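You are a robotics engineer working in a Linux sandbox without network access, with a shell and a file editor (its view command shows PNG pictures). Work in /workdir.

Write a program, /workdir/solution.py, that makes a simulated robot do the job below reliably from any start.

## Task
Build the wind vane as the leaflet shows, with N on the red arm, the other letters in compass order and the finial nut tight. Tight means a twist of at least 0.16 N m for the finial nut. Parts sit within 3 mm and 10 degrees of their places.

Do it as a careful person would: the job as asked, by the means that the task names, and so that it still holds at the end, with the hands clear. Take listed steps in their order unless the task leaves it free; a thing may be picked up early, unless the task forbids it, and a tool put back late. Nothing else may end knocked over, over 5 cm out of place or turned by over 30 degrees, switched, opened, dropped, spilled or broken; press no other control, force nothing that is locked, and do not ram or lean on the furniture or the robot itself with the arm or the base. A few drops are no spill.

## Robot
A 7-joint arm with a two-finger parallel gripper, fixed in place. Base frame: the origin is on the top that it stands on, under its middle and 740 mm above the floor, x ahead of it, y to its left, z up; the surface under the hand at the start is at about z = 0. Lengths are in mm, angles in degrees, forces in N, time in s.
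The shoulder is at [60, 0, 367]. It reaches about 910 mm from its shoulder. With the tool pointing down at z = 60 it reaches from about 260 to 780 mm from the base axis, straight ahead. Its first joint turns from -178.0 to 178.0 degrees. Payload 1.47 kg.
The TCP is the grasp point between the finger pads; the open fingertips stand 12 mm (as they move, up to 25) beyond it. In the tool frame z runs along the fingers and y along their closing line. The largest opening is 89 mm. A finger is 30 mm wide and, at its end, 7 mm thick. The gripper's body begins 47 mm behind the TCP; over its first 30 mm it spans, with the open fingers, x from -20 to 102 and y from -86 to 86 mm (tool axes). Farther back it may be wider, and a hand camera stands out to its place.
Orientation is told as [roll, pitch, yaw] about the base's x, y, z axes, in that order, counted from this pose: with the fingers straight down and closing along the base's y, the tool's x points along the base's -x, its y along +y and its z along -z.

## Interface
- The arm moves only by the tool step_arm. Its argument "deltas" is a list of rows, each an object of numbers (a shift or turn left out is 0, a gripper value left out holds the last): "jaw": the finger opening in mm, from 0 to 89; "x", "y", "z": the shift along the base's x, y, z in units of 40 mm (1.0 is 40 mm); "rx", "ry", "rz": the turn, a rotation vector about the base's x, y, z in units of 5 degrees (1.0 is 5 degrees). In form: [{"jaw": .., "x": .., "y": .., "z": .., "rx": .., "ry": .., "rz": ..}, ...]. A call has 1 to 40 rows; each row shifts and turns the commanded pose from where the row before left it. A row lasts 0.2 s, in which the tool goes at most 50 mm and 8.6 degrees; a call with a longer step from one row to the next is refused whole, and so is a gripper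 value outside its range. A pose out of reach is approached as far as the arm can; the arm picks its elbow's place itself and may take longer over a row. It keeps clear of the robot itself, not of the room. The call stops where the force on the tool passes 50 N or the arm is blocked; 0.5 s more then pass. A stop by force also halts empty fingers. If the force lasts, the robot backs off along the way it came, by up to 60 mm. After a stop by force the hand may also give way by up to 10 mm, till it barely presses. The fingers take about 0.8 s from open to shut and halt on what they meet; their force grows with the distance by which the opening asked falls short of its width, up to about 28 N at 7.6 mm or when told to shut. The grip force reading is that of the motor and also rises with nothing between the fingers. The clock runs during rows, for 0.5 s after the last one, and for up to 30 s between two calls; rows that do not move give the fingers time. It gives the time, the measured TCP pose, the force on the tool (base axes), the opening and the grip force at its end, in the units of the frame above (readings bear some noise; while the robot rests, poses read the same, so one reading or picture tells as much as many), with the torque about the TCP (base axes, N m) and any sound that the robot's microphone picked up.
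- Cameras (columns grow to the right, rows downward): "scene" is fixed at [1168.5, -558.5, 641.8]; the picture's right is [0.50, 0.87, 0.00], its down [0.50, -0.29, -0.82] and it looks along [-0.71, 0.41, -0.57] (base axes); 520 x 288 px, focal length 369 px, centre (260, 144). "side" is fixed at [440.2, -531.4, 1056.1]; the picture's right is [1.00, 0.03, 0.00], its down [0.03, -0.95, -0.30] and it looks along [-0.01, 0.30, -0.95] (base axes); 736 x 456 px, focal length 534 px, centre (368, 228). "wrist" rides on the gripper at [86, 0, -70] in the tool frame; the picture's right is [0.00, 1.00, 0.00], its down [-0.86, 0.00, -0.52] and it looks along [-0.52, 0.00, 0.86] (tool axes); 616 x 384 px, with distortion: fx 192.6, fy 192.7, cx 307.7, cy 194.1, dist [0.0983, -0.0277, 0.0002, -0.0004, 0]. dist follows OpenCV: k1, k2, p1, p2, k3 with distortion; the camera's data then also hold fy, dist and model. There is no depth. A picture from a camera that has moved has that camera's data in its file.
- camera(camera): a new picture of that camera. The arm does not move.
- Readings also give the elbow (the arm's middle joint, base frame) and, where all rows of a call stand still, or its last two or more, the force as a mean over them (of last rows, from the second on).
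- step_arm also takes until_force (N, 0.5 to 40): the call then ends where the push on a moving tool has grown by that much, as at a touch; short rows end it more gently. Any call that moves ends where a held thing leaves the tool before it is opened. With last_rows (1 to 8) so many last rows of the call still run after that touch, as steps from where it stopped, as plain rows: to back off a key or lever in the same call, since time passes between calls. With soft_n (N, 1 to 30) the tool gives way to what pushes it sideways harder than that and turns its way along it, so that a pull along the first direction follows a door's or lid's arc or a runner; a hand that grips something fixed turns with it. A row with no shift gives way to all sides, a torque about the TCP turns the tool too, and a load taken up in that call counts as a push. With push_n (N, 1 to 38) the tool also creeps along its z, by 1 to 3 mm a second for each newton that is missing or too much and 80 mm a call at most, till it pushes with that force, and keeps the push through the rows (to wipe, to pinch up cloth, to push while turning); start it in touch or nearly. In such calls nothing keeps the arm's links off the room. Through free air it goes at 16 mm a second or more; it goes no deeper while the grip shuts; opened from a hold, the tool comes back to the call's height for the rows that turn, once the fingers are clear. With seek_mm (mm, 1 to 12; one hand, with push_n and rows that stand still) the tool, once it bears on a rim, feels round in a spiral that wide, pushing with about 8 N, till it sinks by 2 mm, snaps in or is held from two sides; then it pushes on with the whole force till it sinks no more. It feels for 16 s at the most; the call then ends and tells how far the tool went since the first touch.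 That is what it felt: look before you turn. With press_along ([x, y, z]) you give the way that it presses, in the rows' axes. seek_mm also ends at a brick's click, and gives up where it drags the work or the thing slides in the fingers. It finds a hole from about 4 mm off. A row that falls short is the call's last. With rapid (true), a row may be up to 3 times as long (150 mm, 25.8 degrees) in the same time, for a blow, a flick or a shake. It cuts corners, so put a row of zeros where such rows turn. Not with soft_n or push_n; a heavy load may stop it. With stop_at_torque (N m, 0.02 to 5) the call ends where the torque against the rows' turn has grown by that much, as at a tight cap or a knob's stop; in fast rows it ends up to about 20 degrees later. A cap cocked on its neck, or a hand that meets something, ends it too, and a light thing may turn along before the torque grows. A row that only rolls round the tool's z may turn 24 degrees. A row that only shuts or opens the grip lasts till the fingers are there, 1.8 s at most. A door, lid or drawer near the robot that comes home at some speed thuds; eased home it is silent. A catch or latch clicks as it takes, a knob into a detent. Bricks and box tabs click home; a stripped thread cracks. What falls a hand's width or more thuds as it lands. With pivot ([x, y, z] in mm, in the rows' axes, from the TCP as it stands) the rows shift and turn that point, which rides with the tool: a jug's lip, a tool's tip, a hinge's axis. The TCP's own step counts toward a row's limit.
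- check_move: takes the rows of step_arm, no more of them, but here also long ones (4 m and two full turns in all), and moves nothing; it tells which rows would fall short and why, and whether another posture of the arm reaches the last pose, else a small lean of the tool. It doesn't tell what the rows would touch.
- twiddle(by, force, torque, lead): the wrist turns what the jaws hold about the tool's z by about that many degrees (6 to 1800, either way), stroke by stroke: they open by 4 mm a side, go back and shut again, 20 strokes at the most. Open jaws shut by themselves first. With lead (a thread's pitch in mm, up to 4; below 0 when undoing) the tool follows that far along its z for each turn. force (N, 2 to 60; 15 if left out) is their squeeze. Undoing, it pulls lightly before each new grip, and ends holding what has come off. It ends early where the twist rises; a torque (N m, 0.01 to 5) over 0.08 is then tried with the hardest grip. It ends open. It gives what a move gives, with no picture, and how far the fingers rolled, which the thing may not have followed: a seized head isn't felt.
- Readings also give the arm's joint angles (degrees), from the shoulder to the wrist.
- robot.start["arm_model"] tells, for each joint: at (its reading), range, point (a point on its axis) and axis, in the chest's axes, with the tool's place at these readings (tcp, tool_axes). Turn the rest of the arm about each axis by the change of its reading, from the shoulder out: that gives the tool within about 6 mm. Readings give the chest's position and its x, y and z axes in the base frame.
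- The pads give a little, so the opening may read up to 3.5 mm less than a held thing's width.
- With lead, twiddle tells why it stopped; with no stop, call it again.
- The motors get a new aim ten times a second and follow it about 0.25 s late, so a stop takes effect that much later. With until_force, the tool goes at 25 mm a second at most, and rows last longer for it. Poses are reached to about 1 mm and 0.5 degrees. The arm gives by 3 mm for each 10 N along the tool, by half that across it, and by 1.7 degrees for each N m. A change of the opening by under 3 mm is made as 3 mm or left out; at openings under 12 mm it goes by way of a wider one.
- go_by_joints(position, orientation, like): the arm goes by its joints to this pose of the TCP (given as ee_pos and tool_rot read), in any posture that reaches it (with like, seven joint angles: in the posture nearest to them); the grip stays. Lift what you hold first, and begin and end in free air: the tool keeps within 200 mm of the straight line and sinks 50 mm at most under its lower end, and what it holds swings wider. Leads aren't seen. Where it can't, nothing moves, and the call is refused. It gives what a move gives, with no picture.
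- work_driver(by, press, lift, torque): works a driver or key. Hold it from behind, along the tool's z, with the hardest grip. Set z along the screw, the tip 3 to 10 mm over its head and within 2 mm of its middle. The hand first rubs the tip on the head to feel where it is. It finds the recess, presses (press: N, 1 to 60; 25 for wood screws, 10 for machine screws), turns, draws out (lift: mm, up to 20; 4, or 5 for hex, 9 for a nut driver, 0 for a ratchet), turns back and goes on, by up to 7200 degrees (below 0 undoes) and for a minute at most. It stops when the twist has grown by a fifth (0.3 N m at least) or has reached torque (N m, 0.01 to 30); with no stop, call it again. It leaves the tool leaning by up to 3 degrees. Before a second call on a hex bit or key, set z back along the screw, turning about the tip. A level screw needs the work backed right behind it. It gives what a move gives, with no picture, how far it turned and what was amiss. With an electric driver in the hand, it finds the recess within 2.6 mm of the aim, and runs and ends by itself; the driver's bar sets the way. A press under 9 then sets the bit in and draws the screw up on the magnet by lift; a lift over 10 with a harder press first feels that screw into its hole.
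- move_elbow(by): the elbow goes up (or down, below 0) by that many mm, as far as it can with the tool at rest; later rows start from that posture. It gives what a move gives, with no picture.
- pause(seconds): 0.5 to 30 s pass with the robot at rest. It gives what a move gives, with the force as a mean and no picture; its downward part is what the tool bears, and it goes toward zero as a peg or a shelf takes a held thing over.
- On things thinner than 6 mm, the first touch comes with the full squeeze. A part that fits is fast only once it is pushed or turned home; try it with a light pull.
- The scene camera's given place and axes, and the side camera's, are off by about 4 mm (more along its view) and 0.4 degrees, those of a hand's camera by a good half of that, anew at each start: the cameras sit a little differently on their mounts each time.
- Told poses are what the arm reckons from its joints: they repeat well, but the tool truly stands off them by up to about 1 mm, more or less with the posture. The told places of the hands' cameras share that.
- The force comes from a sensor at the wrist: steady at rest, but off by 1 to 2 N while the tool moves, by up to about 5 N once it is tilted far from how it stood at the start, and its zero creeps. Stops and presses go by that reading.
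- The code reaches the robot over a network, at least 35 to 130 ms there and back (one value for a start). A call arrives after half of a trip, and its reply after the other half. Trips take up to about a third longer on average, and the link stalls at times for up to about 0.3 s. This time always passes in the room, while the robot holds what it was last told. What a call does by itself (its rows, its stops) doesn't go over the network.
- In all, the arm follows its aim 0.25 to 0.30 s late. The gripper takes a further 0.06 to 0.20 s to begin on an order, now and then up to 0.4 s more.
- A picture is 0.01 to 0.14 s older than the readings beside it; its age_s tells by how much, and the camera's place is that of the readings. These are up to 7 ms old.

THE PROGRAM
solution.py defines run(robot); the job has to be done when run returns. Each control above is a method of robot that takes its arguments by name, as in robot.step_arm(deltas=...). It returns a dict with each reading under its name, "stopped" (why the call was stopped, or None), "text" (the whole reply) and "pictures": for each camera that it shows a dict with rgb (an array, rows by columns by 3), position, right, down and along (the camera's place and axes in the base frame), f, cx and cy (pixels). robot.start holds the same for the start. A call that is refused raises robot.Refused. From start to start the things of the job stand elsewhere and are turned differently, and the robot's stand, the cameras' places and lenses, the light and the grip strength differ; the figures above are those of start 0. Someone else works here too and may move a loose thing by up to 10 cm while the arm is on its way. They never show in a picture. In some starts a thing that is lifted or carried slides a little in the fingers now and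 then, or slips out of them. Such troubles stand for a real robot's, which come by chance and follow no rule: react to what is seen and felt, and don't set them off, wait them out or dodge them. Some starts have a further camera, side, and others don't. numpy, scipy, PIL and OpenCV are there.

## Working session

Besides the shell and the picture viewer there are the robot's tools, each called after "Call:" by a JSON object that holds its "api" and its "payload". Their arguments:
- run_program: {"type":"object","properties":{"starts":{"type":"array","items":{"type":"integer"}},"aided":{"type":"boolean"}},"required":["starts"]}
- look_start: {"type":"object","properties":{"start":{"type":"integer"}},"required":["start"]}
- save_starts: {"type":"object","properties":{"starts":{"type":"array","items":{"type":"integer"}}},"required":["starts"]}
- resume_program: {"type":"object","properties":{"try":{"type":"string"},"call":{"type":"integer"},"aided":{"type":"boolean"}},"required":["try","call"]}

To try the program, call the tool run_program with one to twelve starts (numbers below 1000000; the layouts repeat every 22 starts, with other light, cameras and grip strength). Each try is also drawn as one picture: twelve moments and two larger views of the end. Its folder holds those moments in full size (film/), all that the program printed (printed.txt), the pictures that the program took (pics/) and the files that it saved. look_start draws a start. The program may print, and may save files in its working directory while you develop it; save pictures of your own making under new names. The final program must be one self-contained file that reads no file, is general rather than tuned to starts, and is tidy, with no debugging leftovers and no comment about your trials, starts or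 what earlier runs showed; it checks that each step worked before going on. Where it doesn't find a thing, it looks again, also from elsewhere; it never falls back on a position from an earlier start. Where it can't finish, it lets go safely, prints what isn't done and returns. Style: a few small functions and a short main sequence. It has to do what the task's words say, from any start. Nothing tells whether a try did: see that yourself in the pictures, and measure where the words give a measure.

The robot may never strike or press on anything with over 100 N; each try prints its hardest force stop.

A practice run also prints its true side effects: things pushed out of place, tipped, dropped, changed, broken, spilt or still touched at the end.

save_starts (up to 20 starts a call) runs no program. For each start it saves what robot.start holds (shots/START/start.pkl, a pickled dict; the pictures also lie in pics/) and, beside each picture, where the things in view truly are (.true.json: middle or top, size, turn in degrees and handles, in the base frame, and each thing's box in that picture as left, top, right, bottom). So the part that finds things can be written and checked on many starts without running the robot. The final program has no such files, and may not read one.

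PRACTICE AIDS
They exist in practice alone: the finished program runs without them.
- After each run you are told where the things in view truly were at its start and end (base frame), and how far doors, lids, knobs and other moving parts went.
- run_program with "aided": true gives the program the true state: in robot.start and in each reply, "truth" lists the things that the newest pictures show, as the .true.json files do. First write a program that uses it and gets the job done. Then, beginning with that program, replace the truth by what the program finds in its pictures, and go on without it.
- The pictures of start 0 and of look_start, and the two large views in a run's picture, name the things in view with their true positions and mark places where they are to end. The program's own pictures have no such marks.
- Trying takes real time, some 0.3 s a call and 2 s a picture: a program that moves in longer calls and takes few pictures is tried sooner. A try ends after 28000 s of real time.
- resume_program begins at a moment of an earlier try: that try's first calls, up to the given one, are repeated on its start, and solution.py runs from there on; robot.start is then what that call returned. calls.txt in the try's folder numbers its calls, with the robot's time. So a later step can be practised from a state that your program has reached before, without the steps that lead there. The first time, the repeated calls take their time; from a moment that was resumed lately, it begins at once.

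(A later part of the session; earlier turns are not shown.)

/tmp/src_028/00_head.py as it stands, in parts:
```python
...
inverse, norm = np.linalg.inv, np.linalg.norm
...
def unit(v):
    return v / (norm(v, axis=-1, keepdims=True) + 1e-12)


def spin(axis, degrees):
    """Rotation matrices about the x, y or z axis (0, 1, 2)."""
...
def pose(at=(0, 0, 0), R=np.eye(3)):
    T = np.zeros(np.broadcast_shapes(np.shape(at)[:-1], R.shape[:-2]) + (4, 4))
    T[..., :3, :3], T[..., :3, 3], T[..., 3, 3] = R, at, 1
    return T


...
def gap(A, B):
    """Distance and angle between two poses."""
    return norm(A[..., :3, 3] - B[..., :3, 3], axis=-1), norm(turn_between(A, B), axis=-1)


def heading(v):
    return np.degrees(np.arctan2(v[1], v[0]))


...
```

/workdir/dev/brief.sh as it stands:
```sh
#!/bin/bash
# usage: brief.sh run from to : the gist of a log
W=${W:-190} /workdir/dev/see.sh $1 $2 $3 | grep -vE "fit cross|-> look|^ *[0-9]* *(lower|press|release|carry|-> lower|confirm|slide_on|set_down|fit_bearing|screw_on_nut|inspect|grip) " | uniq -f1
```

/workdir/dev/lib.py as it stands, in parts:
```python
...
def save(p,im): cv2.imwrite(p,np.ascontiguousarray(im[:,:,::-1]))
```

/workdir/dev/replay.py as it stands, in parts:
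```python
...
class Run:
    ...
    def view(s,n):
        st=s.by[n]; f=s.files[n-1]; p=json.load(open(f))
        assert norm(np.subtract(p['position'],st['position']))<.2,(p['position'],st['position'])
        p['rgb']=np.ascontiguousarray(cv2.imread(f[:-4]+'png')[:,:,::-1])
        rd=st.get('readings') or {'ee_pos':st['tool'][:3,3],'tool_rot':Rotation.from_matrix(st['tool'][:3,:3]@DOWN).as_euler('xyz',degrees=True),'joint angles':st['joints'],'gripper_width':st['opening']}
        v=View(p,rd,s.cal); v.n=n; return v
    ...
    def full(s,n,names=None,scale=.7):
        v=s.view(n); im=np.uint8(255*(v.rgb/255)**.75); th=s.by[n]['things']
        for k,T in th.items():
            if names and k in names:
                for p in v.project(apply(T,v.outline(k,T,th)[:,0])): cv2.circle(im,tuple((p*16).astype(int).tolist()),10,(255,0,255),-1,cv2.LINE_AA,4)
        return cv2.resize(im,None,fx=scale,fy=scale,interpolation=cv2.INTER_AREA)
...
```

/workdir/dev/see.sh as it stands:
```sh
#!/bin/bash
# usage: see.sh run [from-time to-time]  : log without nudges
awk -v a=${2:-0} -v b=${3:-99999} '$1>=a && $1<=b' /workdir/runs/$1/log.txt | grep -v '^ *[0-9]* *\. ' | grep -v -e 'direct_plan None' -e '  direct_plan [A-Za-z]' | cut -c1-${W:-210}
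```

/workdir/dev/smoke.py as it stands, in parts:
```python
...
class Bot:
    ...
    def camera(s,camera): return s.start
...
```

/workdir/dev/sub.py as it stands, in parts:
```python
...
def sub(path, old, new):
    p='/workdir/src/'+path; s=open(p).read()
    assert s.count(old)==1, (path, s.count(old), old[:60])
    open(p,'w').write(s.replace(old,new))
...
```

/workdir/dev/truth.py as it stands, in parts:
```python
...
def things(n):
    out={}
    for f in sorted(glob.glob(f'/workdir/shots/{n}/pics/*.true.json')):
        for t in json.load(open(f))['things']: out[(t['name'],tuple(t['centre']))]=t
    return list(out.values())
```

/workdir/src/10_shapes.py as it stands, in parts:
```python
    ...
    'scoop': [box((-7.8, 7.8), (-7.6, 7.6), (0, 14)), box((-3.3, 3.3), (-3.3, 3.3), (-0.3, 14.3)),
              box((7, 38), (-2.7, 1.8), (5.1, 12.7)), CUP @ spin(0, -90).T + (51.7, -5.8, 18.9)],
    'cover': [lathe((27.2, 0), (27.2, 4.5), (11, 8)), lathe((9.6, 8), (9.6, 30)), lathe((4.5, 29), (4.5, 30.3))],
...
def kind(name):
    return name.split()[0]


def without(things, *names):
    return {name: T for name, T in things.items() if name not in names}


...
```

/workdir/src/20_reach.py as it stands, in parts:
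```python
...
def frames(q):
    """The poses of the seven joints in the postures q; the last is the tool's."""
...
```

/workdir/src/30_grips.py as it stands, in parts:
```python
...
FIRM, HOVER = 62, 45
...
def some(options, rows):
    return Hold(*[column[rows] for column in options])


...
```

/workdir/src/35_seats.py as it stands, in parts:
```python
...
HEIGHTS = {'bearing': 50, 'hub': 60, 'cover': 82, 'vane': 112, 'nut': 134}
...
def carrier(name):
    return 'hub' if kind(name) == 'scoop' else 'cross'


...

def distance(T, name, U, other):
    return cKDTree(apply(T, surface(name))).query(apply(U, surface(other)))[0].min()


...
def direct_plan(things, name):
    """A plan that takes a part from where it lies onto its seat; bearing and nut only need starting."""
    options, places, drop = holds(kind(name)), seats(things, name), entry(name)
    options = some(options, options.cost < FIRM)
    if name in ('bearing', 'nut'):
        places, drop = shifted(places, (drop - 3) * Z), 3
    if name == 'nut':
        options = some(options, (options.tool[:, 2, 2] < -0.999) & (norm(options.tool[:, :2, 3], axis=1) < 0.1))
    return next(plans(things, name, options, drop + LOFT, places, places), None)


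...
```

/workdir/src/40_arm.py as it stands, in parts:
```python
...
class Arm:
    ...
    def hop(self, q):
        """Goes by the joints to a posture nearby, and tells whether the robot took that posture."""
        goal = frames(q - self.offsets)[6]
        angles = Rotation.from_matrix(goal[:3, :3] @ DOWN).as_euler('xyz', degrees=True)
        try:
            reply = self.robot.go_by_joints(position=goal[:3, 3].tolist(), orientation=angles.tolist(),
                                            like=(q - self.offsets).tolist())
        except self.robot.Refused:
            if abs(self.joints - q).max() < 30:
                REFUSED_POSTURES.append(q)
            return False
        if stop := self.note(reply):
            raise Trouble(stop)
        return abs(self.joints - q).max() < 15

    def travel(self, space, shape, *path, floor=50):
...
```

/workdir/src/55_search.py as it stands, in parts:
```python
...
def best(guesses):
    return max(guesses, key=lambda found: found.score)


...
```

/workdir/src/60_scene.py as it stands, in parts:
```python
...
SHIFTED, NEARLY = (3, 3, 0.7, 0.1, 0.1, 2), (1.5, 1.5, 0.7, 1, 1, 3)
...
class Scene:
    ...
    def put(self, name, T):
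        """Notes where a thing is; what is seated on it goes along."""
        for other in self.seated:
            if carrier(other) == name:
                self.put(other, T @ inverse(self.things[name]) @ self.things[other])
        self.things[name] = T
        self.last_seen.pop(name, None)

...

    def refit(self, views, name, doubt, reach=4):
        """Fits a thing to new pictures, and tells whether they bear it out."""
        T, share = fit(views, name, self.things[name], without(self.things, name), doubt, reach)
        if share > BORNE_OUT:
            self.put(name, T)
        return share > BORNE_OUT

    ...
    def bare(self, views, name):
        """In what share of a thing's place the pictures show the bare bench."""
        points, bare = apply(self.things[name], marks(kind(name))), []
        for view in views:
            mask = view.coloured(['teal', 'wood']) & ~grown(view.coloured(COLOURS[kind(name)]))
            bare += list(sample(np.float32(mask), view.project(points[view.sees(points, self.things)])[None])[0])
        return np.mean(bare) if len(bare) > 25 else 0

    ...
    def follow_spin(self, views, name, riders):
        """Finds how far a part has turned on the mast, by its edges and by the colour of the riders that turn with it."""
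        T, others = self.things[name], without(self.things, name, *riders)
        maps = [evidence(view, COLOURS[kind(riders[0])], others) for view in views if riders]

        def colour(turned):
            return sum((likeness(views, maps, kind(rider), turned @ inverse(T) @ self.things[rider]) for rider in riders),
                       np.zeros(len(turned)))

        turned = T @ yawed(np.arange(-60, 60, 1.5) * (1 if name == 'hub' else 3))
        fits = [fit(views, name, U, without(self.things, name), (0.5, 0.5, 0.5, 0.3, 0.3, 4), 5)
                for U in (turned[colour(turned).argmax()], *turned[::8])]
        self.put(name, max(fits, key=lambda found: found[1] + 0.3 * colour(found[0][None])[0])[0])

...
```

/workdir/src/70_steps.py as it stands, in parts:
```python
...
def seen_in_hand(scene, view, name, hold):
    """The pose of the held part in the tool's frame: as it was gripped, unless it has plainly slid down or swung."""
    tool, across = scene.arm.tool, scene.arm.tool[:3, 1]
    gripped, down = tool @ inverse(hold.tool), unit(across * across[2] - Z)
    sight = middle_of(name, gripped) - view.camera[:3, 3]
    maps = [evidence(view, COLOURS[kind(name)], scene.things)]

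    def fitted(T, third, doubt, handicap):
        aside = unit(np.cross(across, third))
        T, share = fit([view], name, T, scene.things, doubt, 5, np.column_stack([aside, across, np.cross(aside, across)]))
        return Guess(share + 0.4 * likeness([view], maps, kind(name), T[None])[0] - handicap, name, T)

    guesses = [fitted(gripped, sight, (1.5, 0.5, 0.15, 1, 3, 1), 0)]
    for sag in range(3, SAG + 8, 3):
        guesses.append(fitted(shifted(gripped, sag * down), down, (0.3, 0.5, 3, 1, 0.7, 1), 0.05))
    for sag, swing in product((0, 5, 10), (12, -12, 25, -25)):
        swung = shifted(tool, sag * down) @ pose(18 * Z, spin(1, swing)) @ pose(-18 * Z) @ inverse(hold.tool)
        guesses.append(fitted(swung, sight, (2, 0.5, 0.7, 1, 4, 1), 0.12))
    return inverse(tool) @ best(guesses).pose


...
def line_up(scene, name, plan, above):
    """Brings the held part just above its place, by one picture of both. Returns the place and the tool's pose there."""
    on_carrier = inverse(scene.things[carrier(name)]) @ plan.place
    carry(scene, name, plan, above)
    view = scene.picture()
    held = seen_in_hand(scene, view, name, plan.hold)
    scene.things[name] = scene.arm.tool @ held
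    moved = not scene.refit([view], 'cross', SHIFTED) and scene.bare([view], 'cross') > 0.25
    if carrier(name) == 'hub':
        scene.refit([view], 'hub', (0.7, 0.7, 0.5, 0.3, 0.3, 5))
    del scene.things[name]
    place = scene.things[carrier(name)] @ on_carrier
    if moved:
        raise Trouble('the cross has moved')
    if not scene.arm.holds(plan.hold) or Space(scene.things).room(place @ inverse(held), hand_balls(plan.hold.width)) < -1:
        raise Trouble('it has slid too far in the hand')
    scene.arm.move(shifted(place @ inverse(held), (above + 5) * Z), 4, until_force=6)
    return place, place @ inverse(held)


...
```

```bash
cd /workdir && W=150 dev/see.sh 032_start23 780 912 | grep -E "fit (cross|hub)|spin|CAL"; W=150 dev/see.sh 032_start23 0 100 | grep CAL;  W=170 dev/brief.sh 032_start2 960 1115 | grep -v search; awk '$1>=1000 && $1<=1100' runs/032_start2/log.txt | grep "^ *[0-9]* *\. \|fit cross" | cut -c1-120 | tail -32; cat > /tmp/v.py <<'E'
exec(open('/workdir/dev/replay.py').read())
ims=[Run('032_start23').full(69,['cross','hub']),Run('032_start16').full(63,['scoop 1'])]
R=Run('032_start2'); ims+=[R.full(81,['cross','hub']),R.full(82,['cross','hub','scoop 1'])]
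save('/tmp/a.png',np.vstack([np.hstack(ims[:2]),np.hstack(ims[2:])]))
E
OMP_NUM_THREADS=1 python /tmp/v.py
```

```text
  853    fit cross [68] share 0.57 moved [-0.3  1.6 -1.9] [0.  0.1 0. ] err[ 0.4  2.4 -0.6][ 0. -0.  0.]
  853    fit hub [68] share 0.55 moved [-0.1  1.3  0.5] [ 0.2 -0.   0.8] err[ 0.1  3.7 -0.9][0. 1.]
  912    fit cross [69] share 0.56 moved [-0.5  0.9  0.1] [-0.  0. -0.] err[-0.1  3.3 -0.6][ 0. -0.  0.]
  912    fit hub [69] share 0.52 moved [-0.2  0.2  0.1] [ 0.4  0.1 -3.7] err[-0.6  4.7 -0.7][0. 1.]
   70   CAL err[ 0.   1.3 -0.1][0. 0. 0.] [-0.  0.  2.  0.  0. -0.  0.] [ 0.7  1.2 -1.1] [-0.1  0.2  0.1] clarity 0.99
  971     spin hub [ 0.  -0.1 -4.2] err[ 1.3 -0.1 -0.6][1. 0.] yaw on cross 2
  971     fit scoop 1 [75, 76] share 0.65 moved [-0.3 -0.8 -2. ] [-1.4 -4.1  1.1] err[ 0.8 -1.1 -0.6][-2. -4.  1.]
  971  advance scoop 2
  993   -> direct_plan Plan(Hold(w36 c38 skew0) lean 40 at [ 511.6 -219.3   67.6] up [0. 0. 1.]) 1s
 1006    fit scoop 2 [80] share 0.60 moved [ 0.2  1.1 -0.5] [ 1.2 -0.2  1. ] err[ 1.   0.2 -1.8][-1. -1.  0.]
 1011    shut 35.7 F [1.5 0.4 0.2] lean 51
 1029    INHAND scoop 2 81 lean 40 camup -0.6 nominal err[7.4 0.1 4.8][-0. -0. -9.] used err[7.2 1.  0.2][-0. -0. -9.] w 35.3
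 1029    fit hub [81] share 0.59 moved [0.5 0.7 0.1] [-0.   0.2 -0.8] err[ 2.6  0.8 -0.1][ 1. -1.]
 1115     spin hub [-0.1  0.3 28.1] err[ 0.6 -0.4  0.1][ 1. -1.] yaw on cross 30
 1115     fit scoop 2 [82, 83] share 0.19 moved [-0.1  1.7 -0.3] [ 2.   3.5 -0.8] err[ 26.3  14.1 -41.6][ 2.  3. 18.]
 1029    fit cross [81] share 0.53 moved [0.8 0.1 0.4] [ 0.   0.1 -0.1] err[ 2.1 -0.1  0.2][-0.  0. -0.]
 1034    . 0.0 [ 503.3 -275.6  114.9] F [1.7 0.3 0. ] 35.3
 1035     . [ 0.4 -0.  -2.2] [ 503.3 -275.5  112.6] F [1.6 0.2 0. ] 35.3
 1037     . [ 0.4 -0.1 -0.9] [ 504.1 -275.5  112.3] F [1.6 0.6 0.2] 35.3
 1038     . [-0.2 -0.1 -0.9] [ 503.9 -276.5  111.2] F [1.5 0.7 0.1] 35.3
 1040     . [-0.1  0.6 -0.9] [ 504.1 -275.4  110.2] F [1.7 0.4 0. ] 35.3
 1041     . [ 0.   0.  -0.9] [ 504.1 -275.4  110.2] F [1.5 0.4 0. ] 35.3
 1043     . [-0.   0.  -0.9] [ 503.9 -275.7  109.2] F [1.7 0.  0.8] 35.3
 1044     . [ 0.  -0.  -0.9] [ 503.9 -275.9  108.9] F [1.5 0.  2.7] 35.3
 1048     . circle 1.1 [ 503.6 -275.8  108.5] F [1.2 0.2 3.9] 35.3
 1052     . circle 1.7 [ 504.4 -275.9  108.6] F [1.4 0.3 3.7] 35.3
 1053    . [0. 0. 4.] [ 503.9 -275.1  112. ] F [ 1.7  0.4 -0.1] 35.3
 1055     . [-0.6  0.2 -0.9] [ 503.8 -275.4  111. ] F [1.7 0.5 0.1] 35.3
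 1056     . [-0.5  0.4 -0.9] [ 502.6 -275.1  110.5] F [1.6 0.5 0.2] 35.3
 1058     . [-0.   0.  -0.9] [ 502.8 -275.1  109.6] F [1.6 0.6 0. ] 35.3
 1060     . [-0.   0.  -0.9] [ 502.8 -275.1  109. ] F [1.8 0.5 1.3] 35.3
 1061     . [ 0.   0.  -0.9] [ 502.8 -275.2  108.9] F [1.6 0.2 2.9] 35.3
 1065     . circle 1.1 [ 502.8 -275.4  108.6] F [1.3 0.1 3.5] 35.3
 1068     . circle 1.7 [ 503.4 -274.7  108.5] F [2.1 0.2 2.7] 35.3
 1070    . [0. 0. 4.] [ 503.1 -274.9  111.9] F [1.5 0.5 0. ] 35.3
 1071     . [ 0.6 -1.7 -0.9] [ 503.3 -276.9  110.8] F [1.2 0.3 0.1] 35.3
 1073     . [ 0.5 -0.3 -0.9] [ 503.3 -276.9  110.9] F [ 1.4  0.3 -0.2] 35.3
 1075     . [ 0.5 -0.3 -0.9] [ 504.4 -277.3  109.4] F [1.7 0.4 0.1] 35.3
 1076     . [ 0.   0.  -0.9] [ 504.5 -277.4  108.8] F [1.7 0.4 0.2] 35.3
 1078     . [ 0.   0.  -0.9] [ 504.5 -277.6  108.6] F [1.5 0.1 2.4] 35.3
 1081     . circle 1.1 [ 504.4 -278.   108.1] F [1.7 0.5 0. ] 35.3
 1083     . [ 0.   0.  -0.9] [ 504.3 -278.   107.6] F [1.7 0.3 2.1] 35.3
 1086     . circle 1.7 [ 504.  -277.7  107.2] F [1.6 0.4 0.1] 35.3
 1088     . [-0.   0.  -0.9] [ 504.  -277.6  106.2] F [1.4 0.5 0. ] 35.3
 1090     . [-0.  0. -5.] [ 504.9 -277.7  101.6] F [ 1.6 -0.3  1.1] 35.3
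 1091     . [-0.  -0.1 -0.9] [ 504.8 -277.8  101.3] F [ 1.6 -0.4  2.5] 35.3
```

View /tmp/a.png

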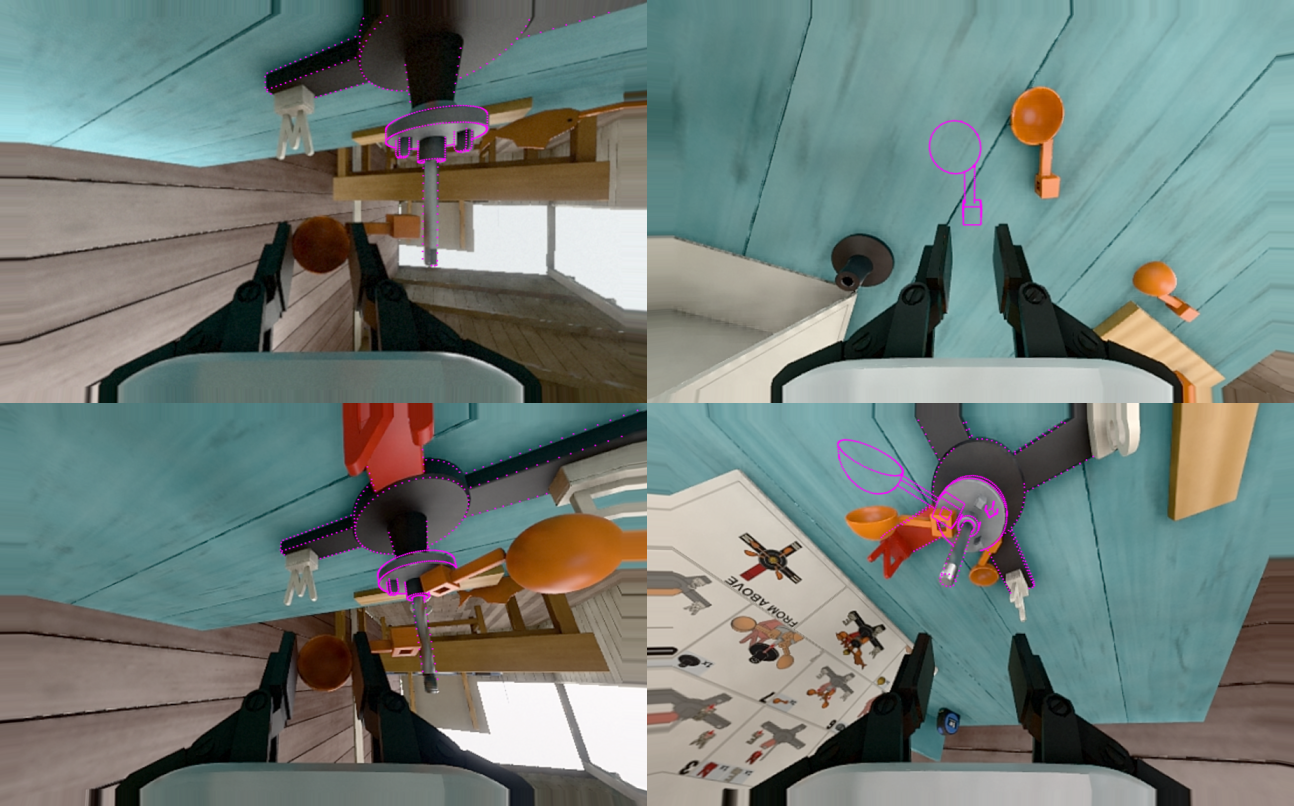

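```bash
cd /workdir && cat dev/inhand.py; grep -h "INHAND scoop" runs/03[12]*/log.txt runs/028*/log.txt | grep "w 3[3-7]" | sed 's/ *[0-9]* *INHAND //' | awk '{print}' | cut -c1-130 | grep -vE "\[ *-?(8|9|1[0-9])[0-9]\.|1[5-8][0-9]\." | sort -t' ' -k7 -n | head -60
```

```text
exec(open('/workdir/dev/replay.py').read())
from types import SimpleNamespace as NS
np.set_printoptions(precision=1,suppress=True,linewidth=200)
for run in sys.argv[1:]:
    R=Run(run)
    for st in R.states:
        if 'hold' not in st: continue
        name,hold,v=st['held'],Hold(*st['hold']),R.view(st['n']); t=time.time()
        sc=NS(arm=NS(tool=st['tool']),things=st['things']); T=st['tool']@seen_in_hand(sc,v,name,hold)
        th=R.truth(st['n']); nom=st['tool']@inverse(hold.tool)
        ks=[k for k in th if kind(k)==kind(name)]
        if not ks: print(run,st['n'],name,'no truth'); continue
        k=min(ks,key=lambda k:norm(middle_of(k,th[k])-middle_of(k,nom)))
        a,b=middle_of(k,nom)-middle_of(k,th[k]),middle_of(k,T)-middle_of(k,th[k])
        if norm(a)>2 or norm(b)>2: print(run,st['n'],name,'nominal',a,'used',b,turn_between(nom,T),'%.1fs'%(time.time()-t))
scoop 1 68 lean 59 camup -0.9 nominal err[-0.3  1.8  0.1][-1.  0.  0.] used err[ 0.3  1.9 -0.3][ 2. -1.  1.] w 36.0
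scoop 1 69 lean 60 camup -0.9 nominal err[-0.3  1.7 -0.9][-0.  0.  0.] used err[-0.3  1.9 -0.6][ 3. -1.  0.] w 36.0
scoop 1 70 lean 60 camup -0.9 nominal err[-0.1  1.4 -0.6][ 0.  0. -0.] used err[ 0.4  1.4 -0.8][ 4. -0.  1.] w 36.0
scoop 1 71 lean 60 camup -0.9 nominal err[-1.7  1.1 -0.3][-0. -0. -0.] used err[-1.9  1.1 -0.5][-1.  2.  1.] w 35.9
scoop 1 78 lean 60 camup -0.9 nominal err[0.8 1.7 0.9][ 0.  0. -1.] used err[0.9 2.  0.8][ 1. -1.  1.] w 35.7
scoop 1 127 lean 39 camup -0.6 nominal err[2.5 3.  1.8][-0.  1. -2.] used err[ 2.4  3.  -1. ][ 4. -3. -1.] w 35.5
scoop 2 70 lean 40 camup -0.6 nominal err[-0.9  1.3  0.8][-0.  0.  0.] used err[-0.6  1.4 -0.4][1. 0. 0.] w 35.6
scoop 2 81 lean 40 camup -0.6 nominal err[7.4 0.1 4.8][-0. -0. -9.] used err[7.2 1.  0.2][-0. -0. -9.] w 35.3
scoop 2 87 lean 40 camup -0.6 nominal err[-2.1  0.4  1.8][-0. -0. -3.] used err[-3.6  0.9 -1.3][ 2. -2. -1.] w 35.5
scoop 2 93 lean 40 camup -0.6 nominal err[ 0.8 -1.3 -0.1][-0.  1. -1.] used err[ 0.9 -1.2 -0.3][-2. -0. -1.] w 35.6
scoop 3 105 lean 41 camup -0.6 nominal err[-1.2  0.6  1.5][ 0.  0. -1.] used err[-1.3  0.5  0.3][ 0.  9. -1.] w 35.6
scoop 3 112 lean 40 camup -0.6 nominal err[ 1.8 -2.7  1.8][ 0. -0. -1.] used err[ 1.9 -2.6 -0. ][-4. -3.  0.] w 35.5
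scoop 1 113 lean 30 camup -0.5 nominal err[ 0.2  0.3 -1.8][ 0. -3. -1.] used err[ 0.5  3.4 -2. ][-4. -3. -0.] w 35.5
scoop 1 85 lean 30 camup -0.5 nominal err[ 0.4  0.1 -2.8][4. 2. 1.] used err[-0.3  0.3 -1.6][10. -5.  1.] w 35.5
scoop 1 92 lean 30 camup -0.5 nominal err[-0.7  0.5 -2.7][2. 1. 1.] used err[-0.3  0.4 -0.9][ 7. -7.  2.] w 35.5
scoop 3 100 lean 30 camup -0.5 nominal err[-0.3 -0.6  1.4][ 0. -1.  1.] used err[-0.7 -0.9  1.2][5. 4. 0.] w 35.7
scoop 3 151 lean 30 camup -0.5 nominal err[ 1.3 -1.1 -1. ][-0.  0. -0.] used err[ 0.9 -1.2 -1.4][-4. -2.  0.] w 35.5
scoop 3 78 lean 30 camup -0.5 nominal err[ 0.  -0.8  0.5][-0. -0.  4.] used err[-0.2 -0.1  1.1][-3.  2.  3.] w 35.6
scoop 3 95 lean 25 camup -0.4 nominal err[ 0.6  0.6 -1.5][ 22. -39.   2.] used err[ 1.   0.7 -1.1][ 23. -42.   1.] w 35.5
scoop 2 93 lean 1 camup -0.0 nominal err[ 0.4 -0.3 -0.3][-0. -1. -0.] used err[ 0.5  0.4 -0.1][0. 1. 1.] w 35.7
scoop 3 110 lean 1 camup 0.0 nominal err[-0.3 -1.3  0.5][-1. -0.  0.] used err[-0.5 -1.5  0.6][-2. -2.  0.] w 35.7
scoop 3 77 lean 10 camup 0.2 nominal err[-0.8 -0.5 -2. ][1. 2. 0.] used err[-0.8 -0.6 -2. ][ 3.  1. -0.] w 35.6
scoop 2 134 lean 20 camup 0.3 nominal err[-0.6 -0.1 -3.2][-0.  0.  3.] used err[-0.4 -0.  -3.1][-2. -2.  1.] w 35.5
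scoop 3 92 lean 20 camup 0.3 nominal err[ 2.6 -0.3  1. ][-2. -0.  1.] used err[1.4 0.2 0.4][-3.  6.  1.] w 35.7
scoop 1 120 lean 40 camup 0.6 nominal err[-1.4  1.1 -3.3][-3. -2.  0.] used err[-0.7  1.1 -3.4][-5. -1.  1.] w 35.5
scoop 2 98 lean 40 camup 0.6 nominal err[ 0.1  0.  -2.1][-0.  3. -0.] used err[ 1.  -0.7 -2.1][ 2.  4. -1.] w 35.9
scoop 1 135 lean 58 camup 0.8 nominal err[ 0.1  1.5 -1.2][1. 2. 2.] used err[ 0.7  0.4 -1.1][1. 3. 2.] w 35.6
scoop 1 71 lean 50 camup 0.8 nominal err[-0.2  1.4 -2.5][0. 4. 0.] used err[-0.2 -0.8 -2.5][4. 6. 1.] w 35.5
scoop 3 97 lean 50 camup 0.8 nominal err[-1.2 -0.3 -0.7][ 0. -1.  1.] used err[-0.7  0.8 -0.8][ 1. -1.  1.] w 35.7
scoop 1 63 lean 70 camup 0.9 nominal err[ 1.7  0.2 -0.7][0. 0. 0.] used err[ 1.6 -0.  -0.9][ 0. -1.  1.] w 36.0
scoop 1 64 lean 59 camup 0.9 nominal err[ 0.8  0.5 -0.6][-1.  0.  2.] used err[ 1.1  0.8 -0.6][-2.  1.  1.] w 35.6
scoop 1 73 lean 59 camup 0.9 nominal err[ 0.8  1.7 -1.6][-0.  1.  1.] used err[ 1.   1.5 -1.6][-1.  1.  0.] w 35.6
scoop 1 74 lean 71 camup 0.9 nominal err[ 0.9 -1.9 -1.3][-1. -0.  1.] used err[ 0.7 -2.2 -1.2][-3.  0.  1.] w 35.7
scoop 1 80 lean 60 camup 0.9 nominal err[ 1.1  2.1 -2.8][-0. -0.  0.] used err[ 0.9  1.8 -2.9][ 4. -4.  1.] w 35.5
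scoop 1 86 lean 60 camup 0.9 nominal err[ 0.6 -2.7 -0.3][-0. -0.  1.] used err[-0.  -2.4 -0.4][-1.  1.  1.] w 35.7
scoop 2 103 lean 59 camup 0.9 nominal err[ 2.   0.2 -1.2][-1.  0. -0.] used err[ 1.5 -0.4 -1.6][ 3. -3.  1.] w 35.7
scoop 2 71 lean 70 camup 0.9 nominal err[ 0.9 -1.2 -1.4][-0.  0.  0.] used err[ 0.9 -0.9 -1.5][-2. -2.  1.] w 35.6
scoop 2 85 lean 70 camup 0.9 nominal err[ 0.4 -0.4 -2.6][ 0. -1.  1.] used err[ 0.4 -0.4 -2.7][ 1. -1.  1.] w 36.0
scoop 2 88 lean 70 camup 0.9 nominal err[1.1 1.5 0.2][-0. -0.  1.] used err[ 0.9  1.6 -0. ][-1. -1.  2.] w 35.9
scoop 3 82 lean 60 camup 0.9 nominal err[-0.9 -1.6 -1. ][-0. -0.  0.] used err[-0.8 -1.1 -1.2][-3.  2.  1.] w 35.6
scoop 3 99 lean 60 camup 0.9 nominal err[ 1.1 -1.5 -0.1][-0. -0.  2.] used err[ 1.3 -1.5 -0.2][-1.  2.  1.] w 35.5
```

```bash
cd /workdir && for s in 24 2 16 5 12 23; do grep -E "spin (hub|vane)|  advance" runs/032_start$s/log.txt | grep -v '!!' | awk '/advance/{printf " %s:",$3} /spin hub/{printf " %s",$NF} /spin vane/{printf " v%s",$NF}' | sed 's/.* hub:/hub:/'; echo; done; grep -h twiddle runs/032_start5/log.txt runs/032_start24/log.txt| cut -c1-150; grep -h STOP runs/032_start*/log.txt | sed 's/.*STOP //' | cut -c1-60 | sed 's/[0-9]\+/N/g' | sort | uniq -c
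```

```text
hub: 119 scoop: scoop: scoop: scoop: 119 118 scoop: 114 scoop: 109 cover: 108 vane: 108 v0 nut: 109 v-0
hub: 6 scoop: scoop: 2 scoop: 30 29 30 scoop: 30 scoop: 30 scoop: 30 cover: 30 cover: 29 30 vane: 30 v0 nut: 29 v0
hub: 120 scoop: scoop: scoop: 126 scoop: scoop: scoop: scoop: 129 scoop: scoop: 124 cover: 122 vane: 124 v-0 nut: 125 v-0
hub: 0 scoop: -1 scoop: -6 scoop: scoop: -7 cover: -7 vane: -7 v-0 nut: -8 v-0
hub: -120 scoop: -118 scoop: -119 scoop: -122 cover: -123 vane: -123 v-0 nut: -123 v-0
hub: -0 scoop: scoop: -29 scoop: -23 scoop: -30 scoop: scoop: -30 cover: -30 vane: -30 v-0 nut: -30 v-1
 1385     twiddle 360.0 [ 349.2 -213.7  170.7] [ 0.5 -0.2 -0.1]
 1412     twiddle 360.0 [ 349.2 -213.8  160. ] [ 1.  -0.5  0. ]
 1454     twiddle 360.0 [ 348.7 -213.6  160.5] [ 0.6 -0.3  0.1]
 1480     twiddle 360.0 [ 348.8 -214.2  161.9] [ 0.8 -0.4 -0.1]
 1507     twiddle 360.0 [ 349.  -213.8  160.6] [ 0.9 -0.5  0. ]
 1542     twiddle 317.0 [ 349.  -214.1  161. ] [ 0.6 -0.2  0.2]
 1630     twiddle 360.0 [ 506.  -201.3  170.2] [-0.3  0.4 -0.6]
 1660     twiddle 360.0 [ 505.2 -201.5  161.9] [ 0.   0.3 -0.2]
 1690     twiddle 360.0 [ 505.4 -202.   161.5] [ 0.3  0.3 -0.4]
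 1720     twiddle 360.0 [ 505.2 -202.3  160.3] [ 0.   0.4 -0.2]
 1750     twiddle 360.0 [ 505.3 -202.2  160.7] [-0.1  0.4 -0.3]
 1787     twiddle 316.0 [ 505.  -201.5  159.8] [0.1 0.1 0. ]
      1 the held thing left the tool; the commanded pose is now the 
      2 the twist at the wrist rose to the torque asked for [ N.  
      3 the twist at the wrist rose to the torque asked for [ N.N 
      1 the twist at the wrist rose to the torque asked for [N.N N
```

```bash
cd /workdir && python - <<'E'
import sys; sys.path.insert(0,'dev')
from sub import *
# posture comparison by the links
sub('40_arm.py',"        return abs(self.joints - q).max() < 15\n","        return (gap(frames(self.joints), frames(q))[1] < [60] * 2 + [18] * 5).all()\n")
# camera above at the seat
sub('35_seats.py','''    options = some(options, options.cost < FIRM)
''','''    camera_below = np.maximum(-options.tool[:, 2, 0], 0)
    options = some(options._replace(cost=options.cost + 80 * camera_below), options.cost < FIRM)
''')
# hub and vane stay on the mast
sub('35_seats.py','''def distance(T, name''','''def centred(things, name):
    """A part's pose set right on the mast, turned as it is."""
    yaw = heading((inverse(things['cross']) @ things[name])[:3, 0])
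    return things['cross'] @ pose(HEIGHTS[name] * Z, spin(2, yaw))


def distance(T, name''')
sub('60_scene.py',"T, others = self.things[name], without(self.things, name, *riders)","self.put(name, centred(self.things, name))\n        T, others = self.things[name], without(self.things, name, *riders)")
sub('60_scene.py',"def refit(self, views, name, doubt, reach=4):","def refit(self, views, name, doubt, reach=4, axes=np.eye(3)):")
sub('60_scene.py',"without(self.things, name), doubt, reach)","without(self.things, name), doubt, reach, axes)")
sub('70_steps.py','''    moved = not scene.refit([view], 'cross', SHIFTED) and scene.bare([view], 'cross') > 0.25
    if carrier(name) == 'hub':
        scene.refit([view], 'hub', (0.7, 0.7, 0.5, 0.3, 0.3, 5))
''','''    sight = unit(plan.place[:3, 3] - view.camera[:3, 3])
    axes, along = spin(2, heading(sight)), 0.1 + 0.9 * sight[2] ** 4
    moved = not scene.refit([view], 'cross', (3 * along, *SHIFTED[1:]), 4, axes) and scene.bare([view], 'cross') > 0.25
    if carrier(name) == 'hub':
        scene.put('hub', centred(scene.things, 'hub'))
        scene.refit([view], 'hub', (0.7 * along, 0.7, 0.5, 0.3, 0.3, 5), 4, axes)
''')
sub('70_steps.py','''    return inverse(tool) @ best(guesses).pose''','''    for axis, swing in product((1, 2), (5, -5, 10, -10, 16, -16)) if kind(name) == 'scoop' else ():
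        rolled = gripped @ pose(CUP_MIDDLE, spin(axis, swing)) @ pose(-CUP_MIDDLE)
        guesses.append(fitted(rolled, sight, (1.5, 0.5, 0.7, 1.5, 3, 1.5), 0.06))
    return inverse(tool) @ best(guesses).pose''')
sub('10_shapes.py',"SHEET = ","CUP_MIDDLE = np.array([51.7, -5.8, 18.9])\nSHEET = ")
sub('10_shapes.py',"spin(0, -90).T + (51.7, -5.8, 18.9)]","spin(0, -90).T + CUP_MIDDLE]")
E
sed -i 's/if norm(a)>2 or norm(b)>2:/if norm(a)>3.5 or norm(b)>3.5 or gap(nom,T)[1]>5:/' dev/inhand.py
export OMP_NUM_THREADS=1; (python dev/inhand.py 032_start2 032_start23 032_start16 032_start5 028_start7 > /tmp/l0.txt 2>&1 &) ; python dev/inhand.py 032_start24 032_start12 031_start11 2>&1; sleep 30; cat /tmp/l0.txt
```

```text
032_start24 100 scoop 3 nominal [-0.3 -0.6  1.4] used [-0.7 -0.9  1.2] [ 4.5  4.6 -0.8] 0.8s
031_start11 85 scoop 1 nominal [ 0.4  0.1 -2.8] used [-1.6 -0.1 -2. ] [ 6.2 -6.5 -0.8] 0.8s
031_start11 92 scoop 1 nominal [-0.7  0.5 -2.7] used [-0.3  0.4 -0.9] [ 4.7 -8.3  0.8] 0.9s
031_start11 99 scoop 1 nominal [-0.3  1.3 -2.4] used [-1.8  2.3 -3. ] [-0.5 -1.3 -0.4] 0.8s
031_start11 106 scoop 1 nominal [-0.7  1.  -2.9] used [-2.5  2.3 -2.6] [-0.5 -0.8  0.3] 0.8s
031_start11 120 scoop 1 nominal [-1.4  1.1 -3.3] used [-0.7  1.1 -3.4] [-2.5  0.8  0.8] 0.7s
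031_start11 127 scoop 1 nominal [2.5 3.  1.8] used [ 2.4  3.  -1. ] [ 4.5 -3.5  0.8] 0.9s
032_start2 36 W nominal [-0.6  0.1 33.7] used [-0.4 -0.5 -2.1] [ 0.  -1.4  0.3] 0.4s
032_start2 43 S nominal [1.5 2.  0.1] used [2.  2.  0.1] [-3.9  4.3  0. ] 0.7s
032_start2 81 scoop 2 nominal [7.4 0.1 4.8] used [7.2 1.  0.2] [-0.1  0.1  0.3] 0.6s
032_start23 63 scoop 1 nominal [ 1.   2.6 -3.6] used [ 0.7  2.9 -3.4] [-1.  -0.3 -0.3] 0.6s
032_start23 69 scoop 1 nominal [-0.3  1.7 -0.9] used [ 0.6  3.5 -0.7] [ 1.   1.2 -0.5] 0.9s
032_start23 71 scoop 1 nominal [-0.6  1.3 -1. ] used [-0.3  0.8 -3.7] [-0.6 -1.1 -1.3] 0.7s
032_start23 92 scoop 3 nominal [ 2.6 -0.3  1. ] used [1.4 0.2 0.4] [-1.   6.6  0. ] 0.6s
032_start16 105 scoop 3 nominal [-1.2  0.6  1.5] used [-1.3  0.5  0.3] [0.4 9.  0.7] 0.9s
028_start7 29 E nominal [ 1.3  0.8 12.9] used [1.  1.  2.8] [-0.6 -0.2 -0.2] 0.5s
028_start7 30 E nominal [ 1.4 -1.2 15.7] used [ 1.6 -0.9  1.7] [-0.1  0.1 -0.4] 0.5s
028_start7 37 E nominal [-5.3 -1.2 25.4] used [-6.1 -1.3 26.1] [ 0.2  0.2 -0. ] 0.5s
028_start7 38 E nominal [-2.5 -0.9 26.1] used [-2.  -0.5 -3.2] [ 0.3 -0.5  0.1] 0.5s
028_start7 80 scoop 1 nominal [ 1.1  2.1 -2.8] used [ 0.9  1.8 -2.9] [ 4.1 -3.2  1. ] 1.1s
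028_start7 87 scoop 2 nominal [-2.1  0.4  1.8] used [-2.3  0.2 -0.9] [6.7 7.2 3.7] 1.0s
```

```bash
cd /workdir && wc -l src/*.py && cat dev/build.sh && ls dev && ls runs 2>/dev/null | tail -5; ls
```

```text
   92 src/00_head.py
   98 src/10_shapes.py
  217 src/20_reach.py
  146 src/30_grips.py
  119 src/35_seats.py
   78 src/40_arm.py
   27 src/45_viewpoints.py
  212 src/50_fit.py
  191 src/55_search.py
  238 src/60_scene.py
  240 src/70_steps.py
   68 src/90_run.py
 1726 total
#!/bin/bash
# usage: build.sh [extra files appended]
cd /workdir; cat src/*.py "$@" > solution.py; python -m py_compile solution.py; rm -rf __pycache__; wc -l solution.py
an1.py
base.py
brief.sh
build.sh
c1.py
carries.py
colours.pkl
data.py
disc.py
drops.py
e1.py
hops.py
inhand.py
kin.py
layouts.py
leaf.py
lib.py
m.png
m2.png
offline.py
ovl.py
p1.py
p2.py
pcommon.py
plot.py
refused.py
replay.py
routes.py
routes0.pkl
routes1.pkl
routes_make.py
see.sh
shape.py
sheet.py
smoke.py
sub.py
truth.py
truthpose.py
vis.py
wrap.py
032_start2
032_start23
032_start24
032_start4
032_start5
dev
pics
runs
shots
solution.py
src
start0
```

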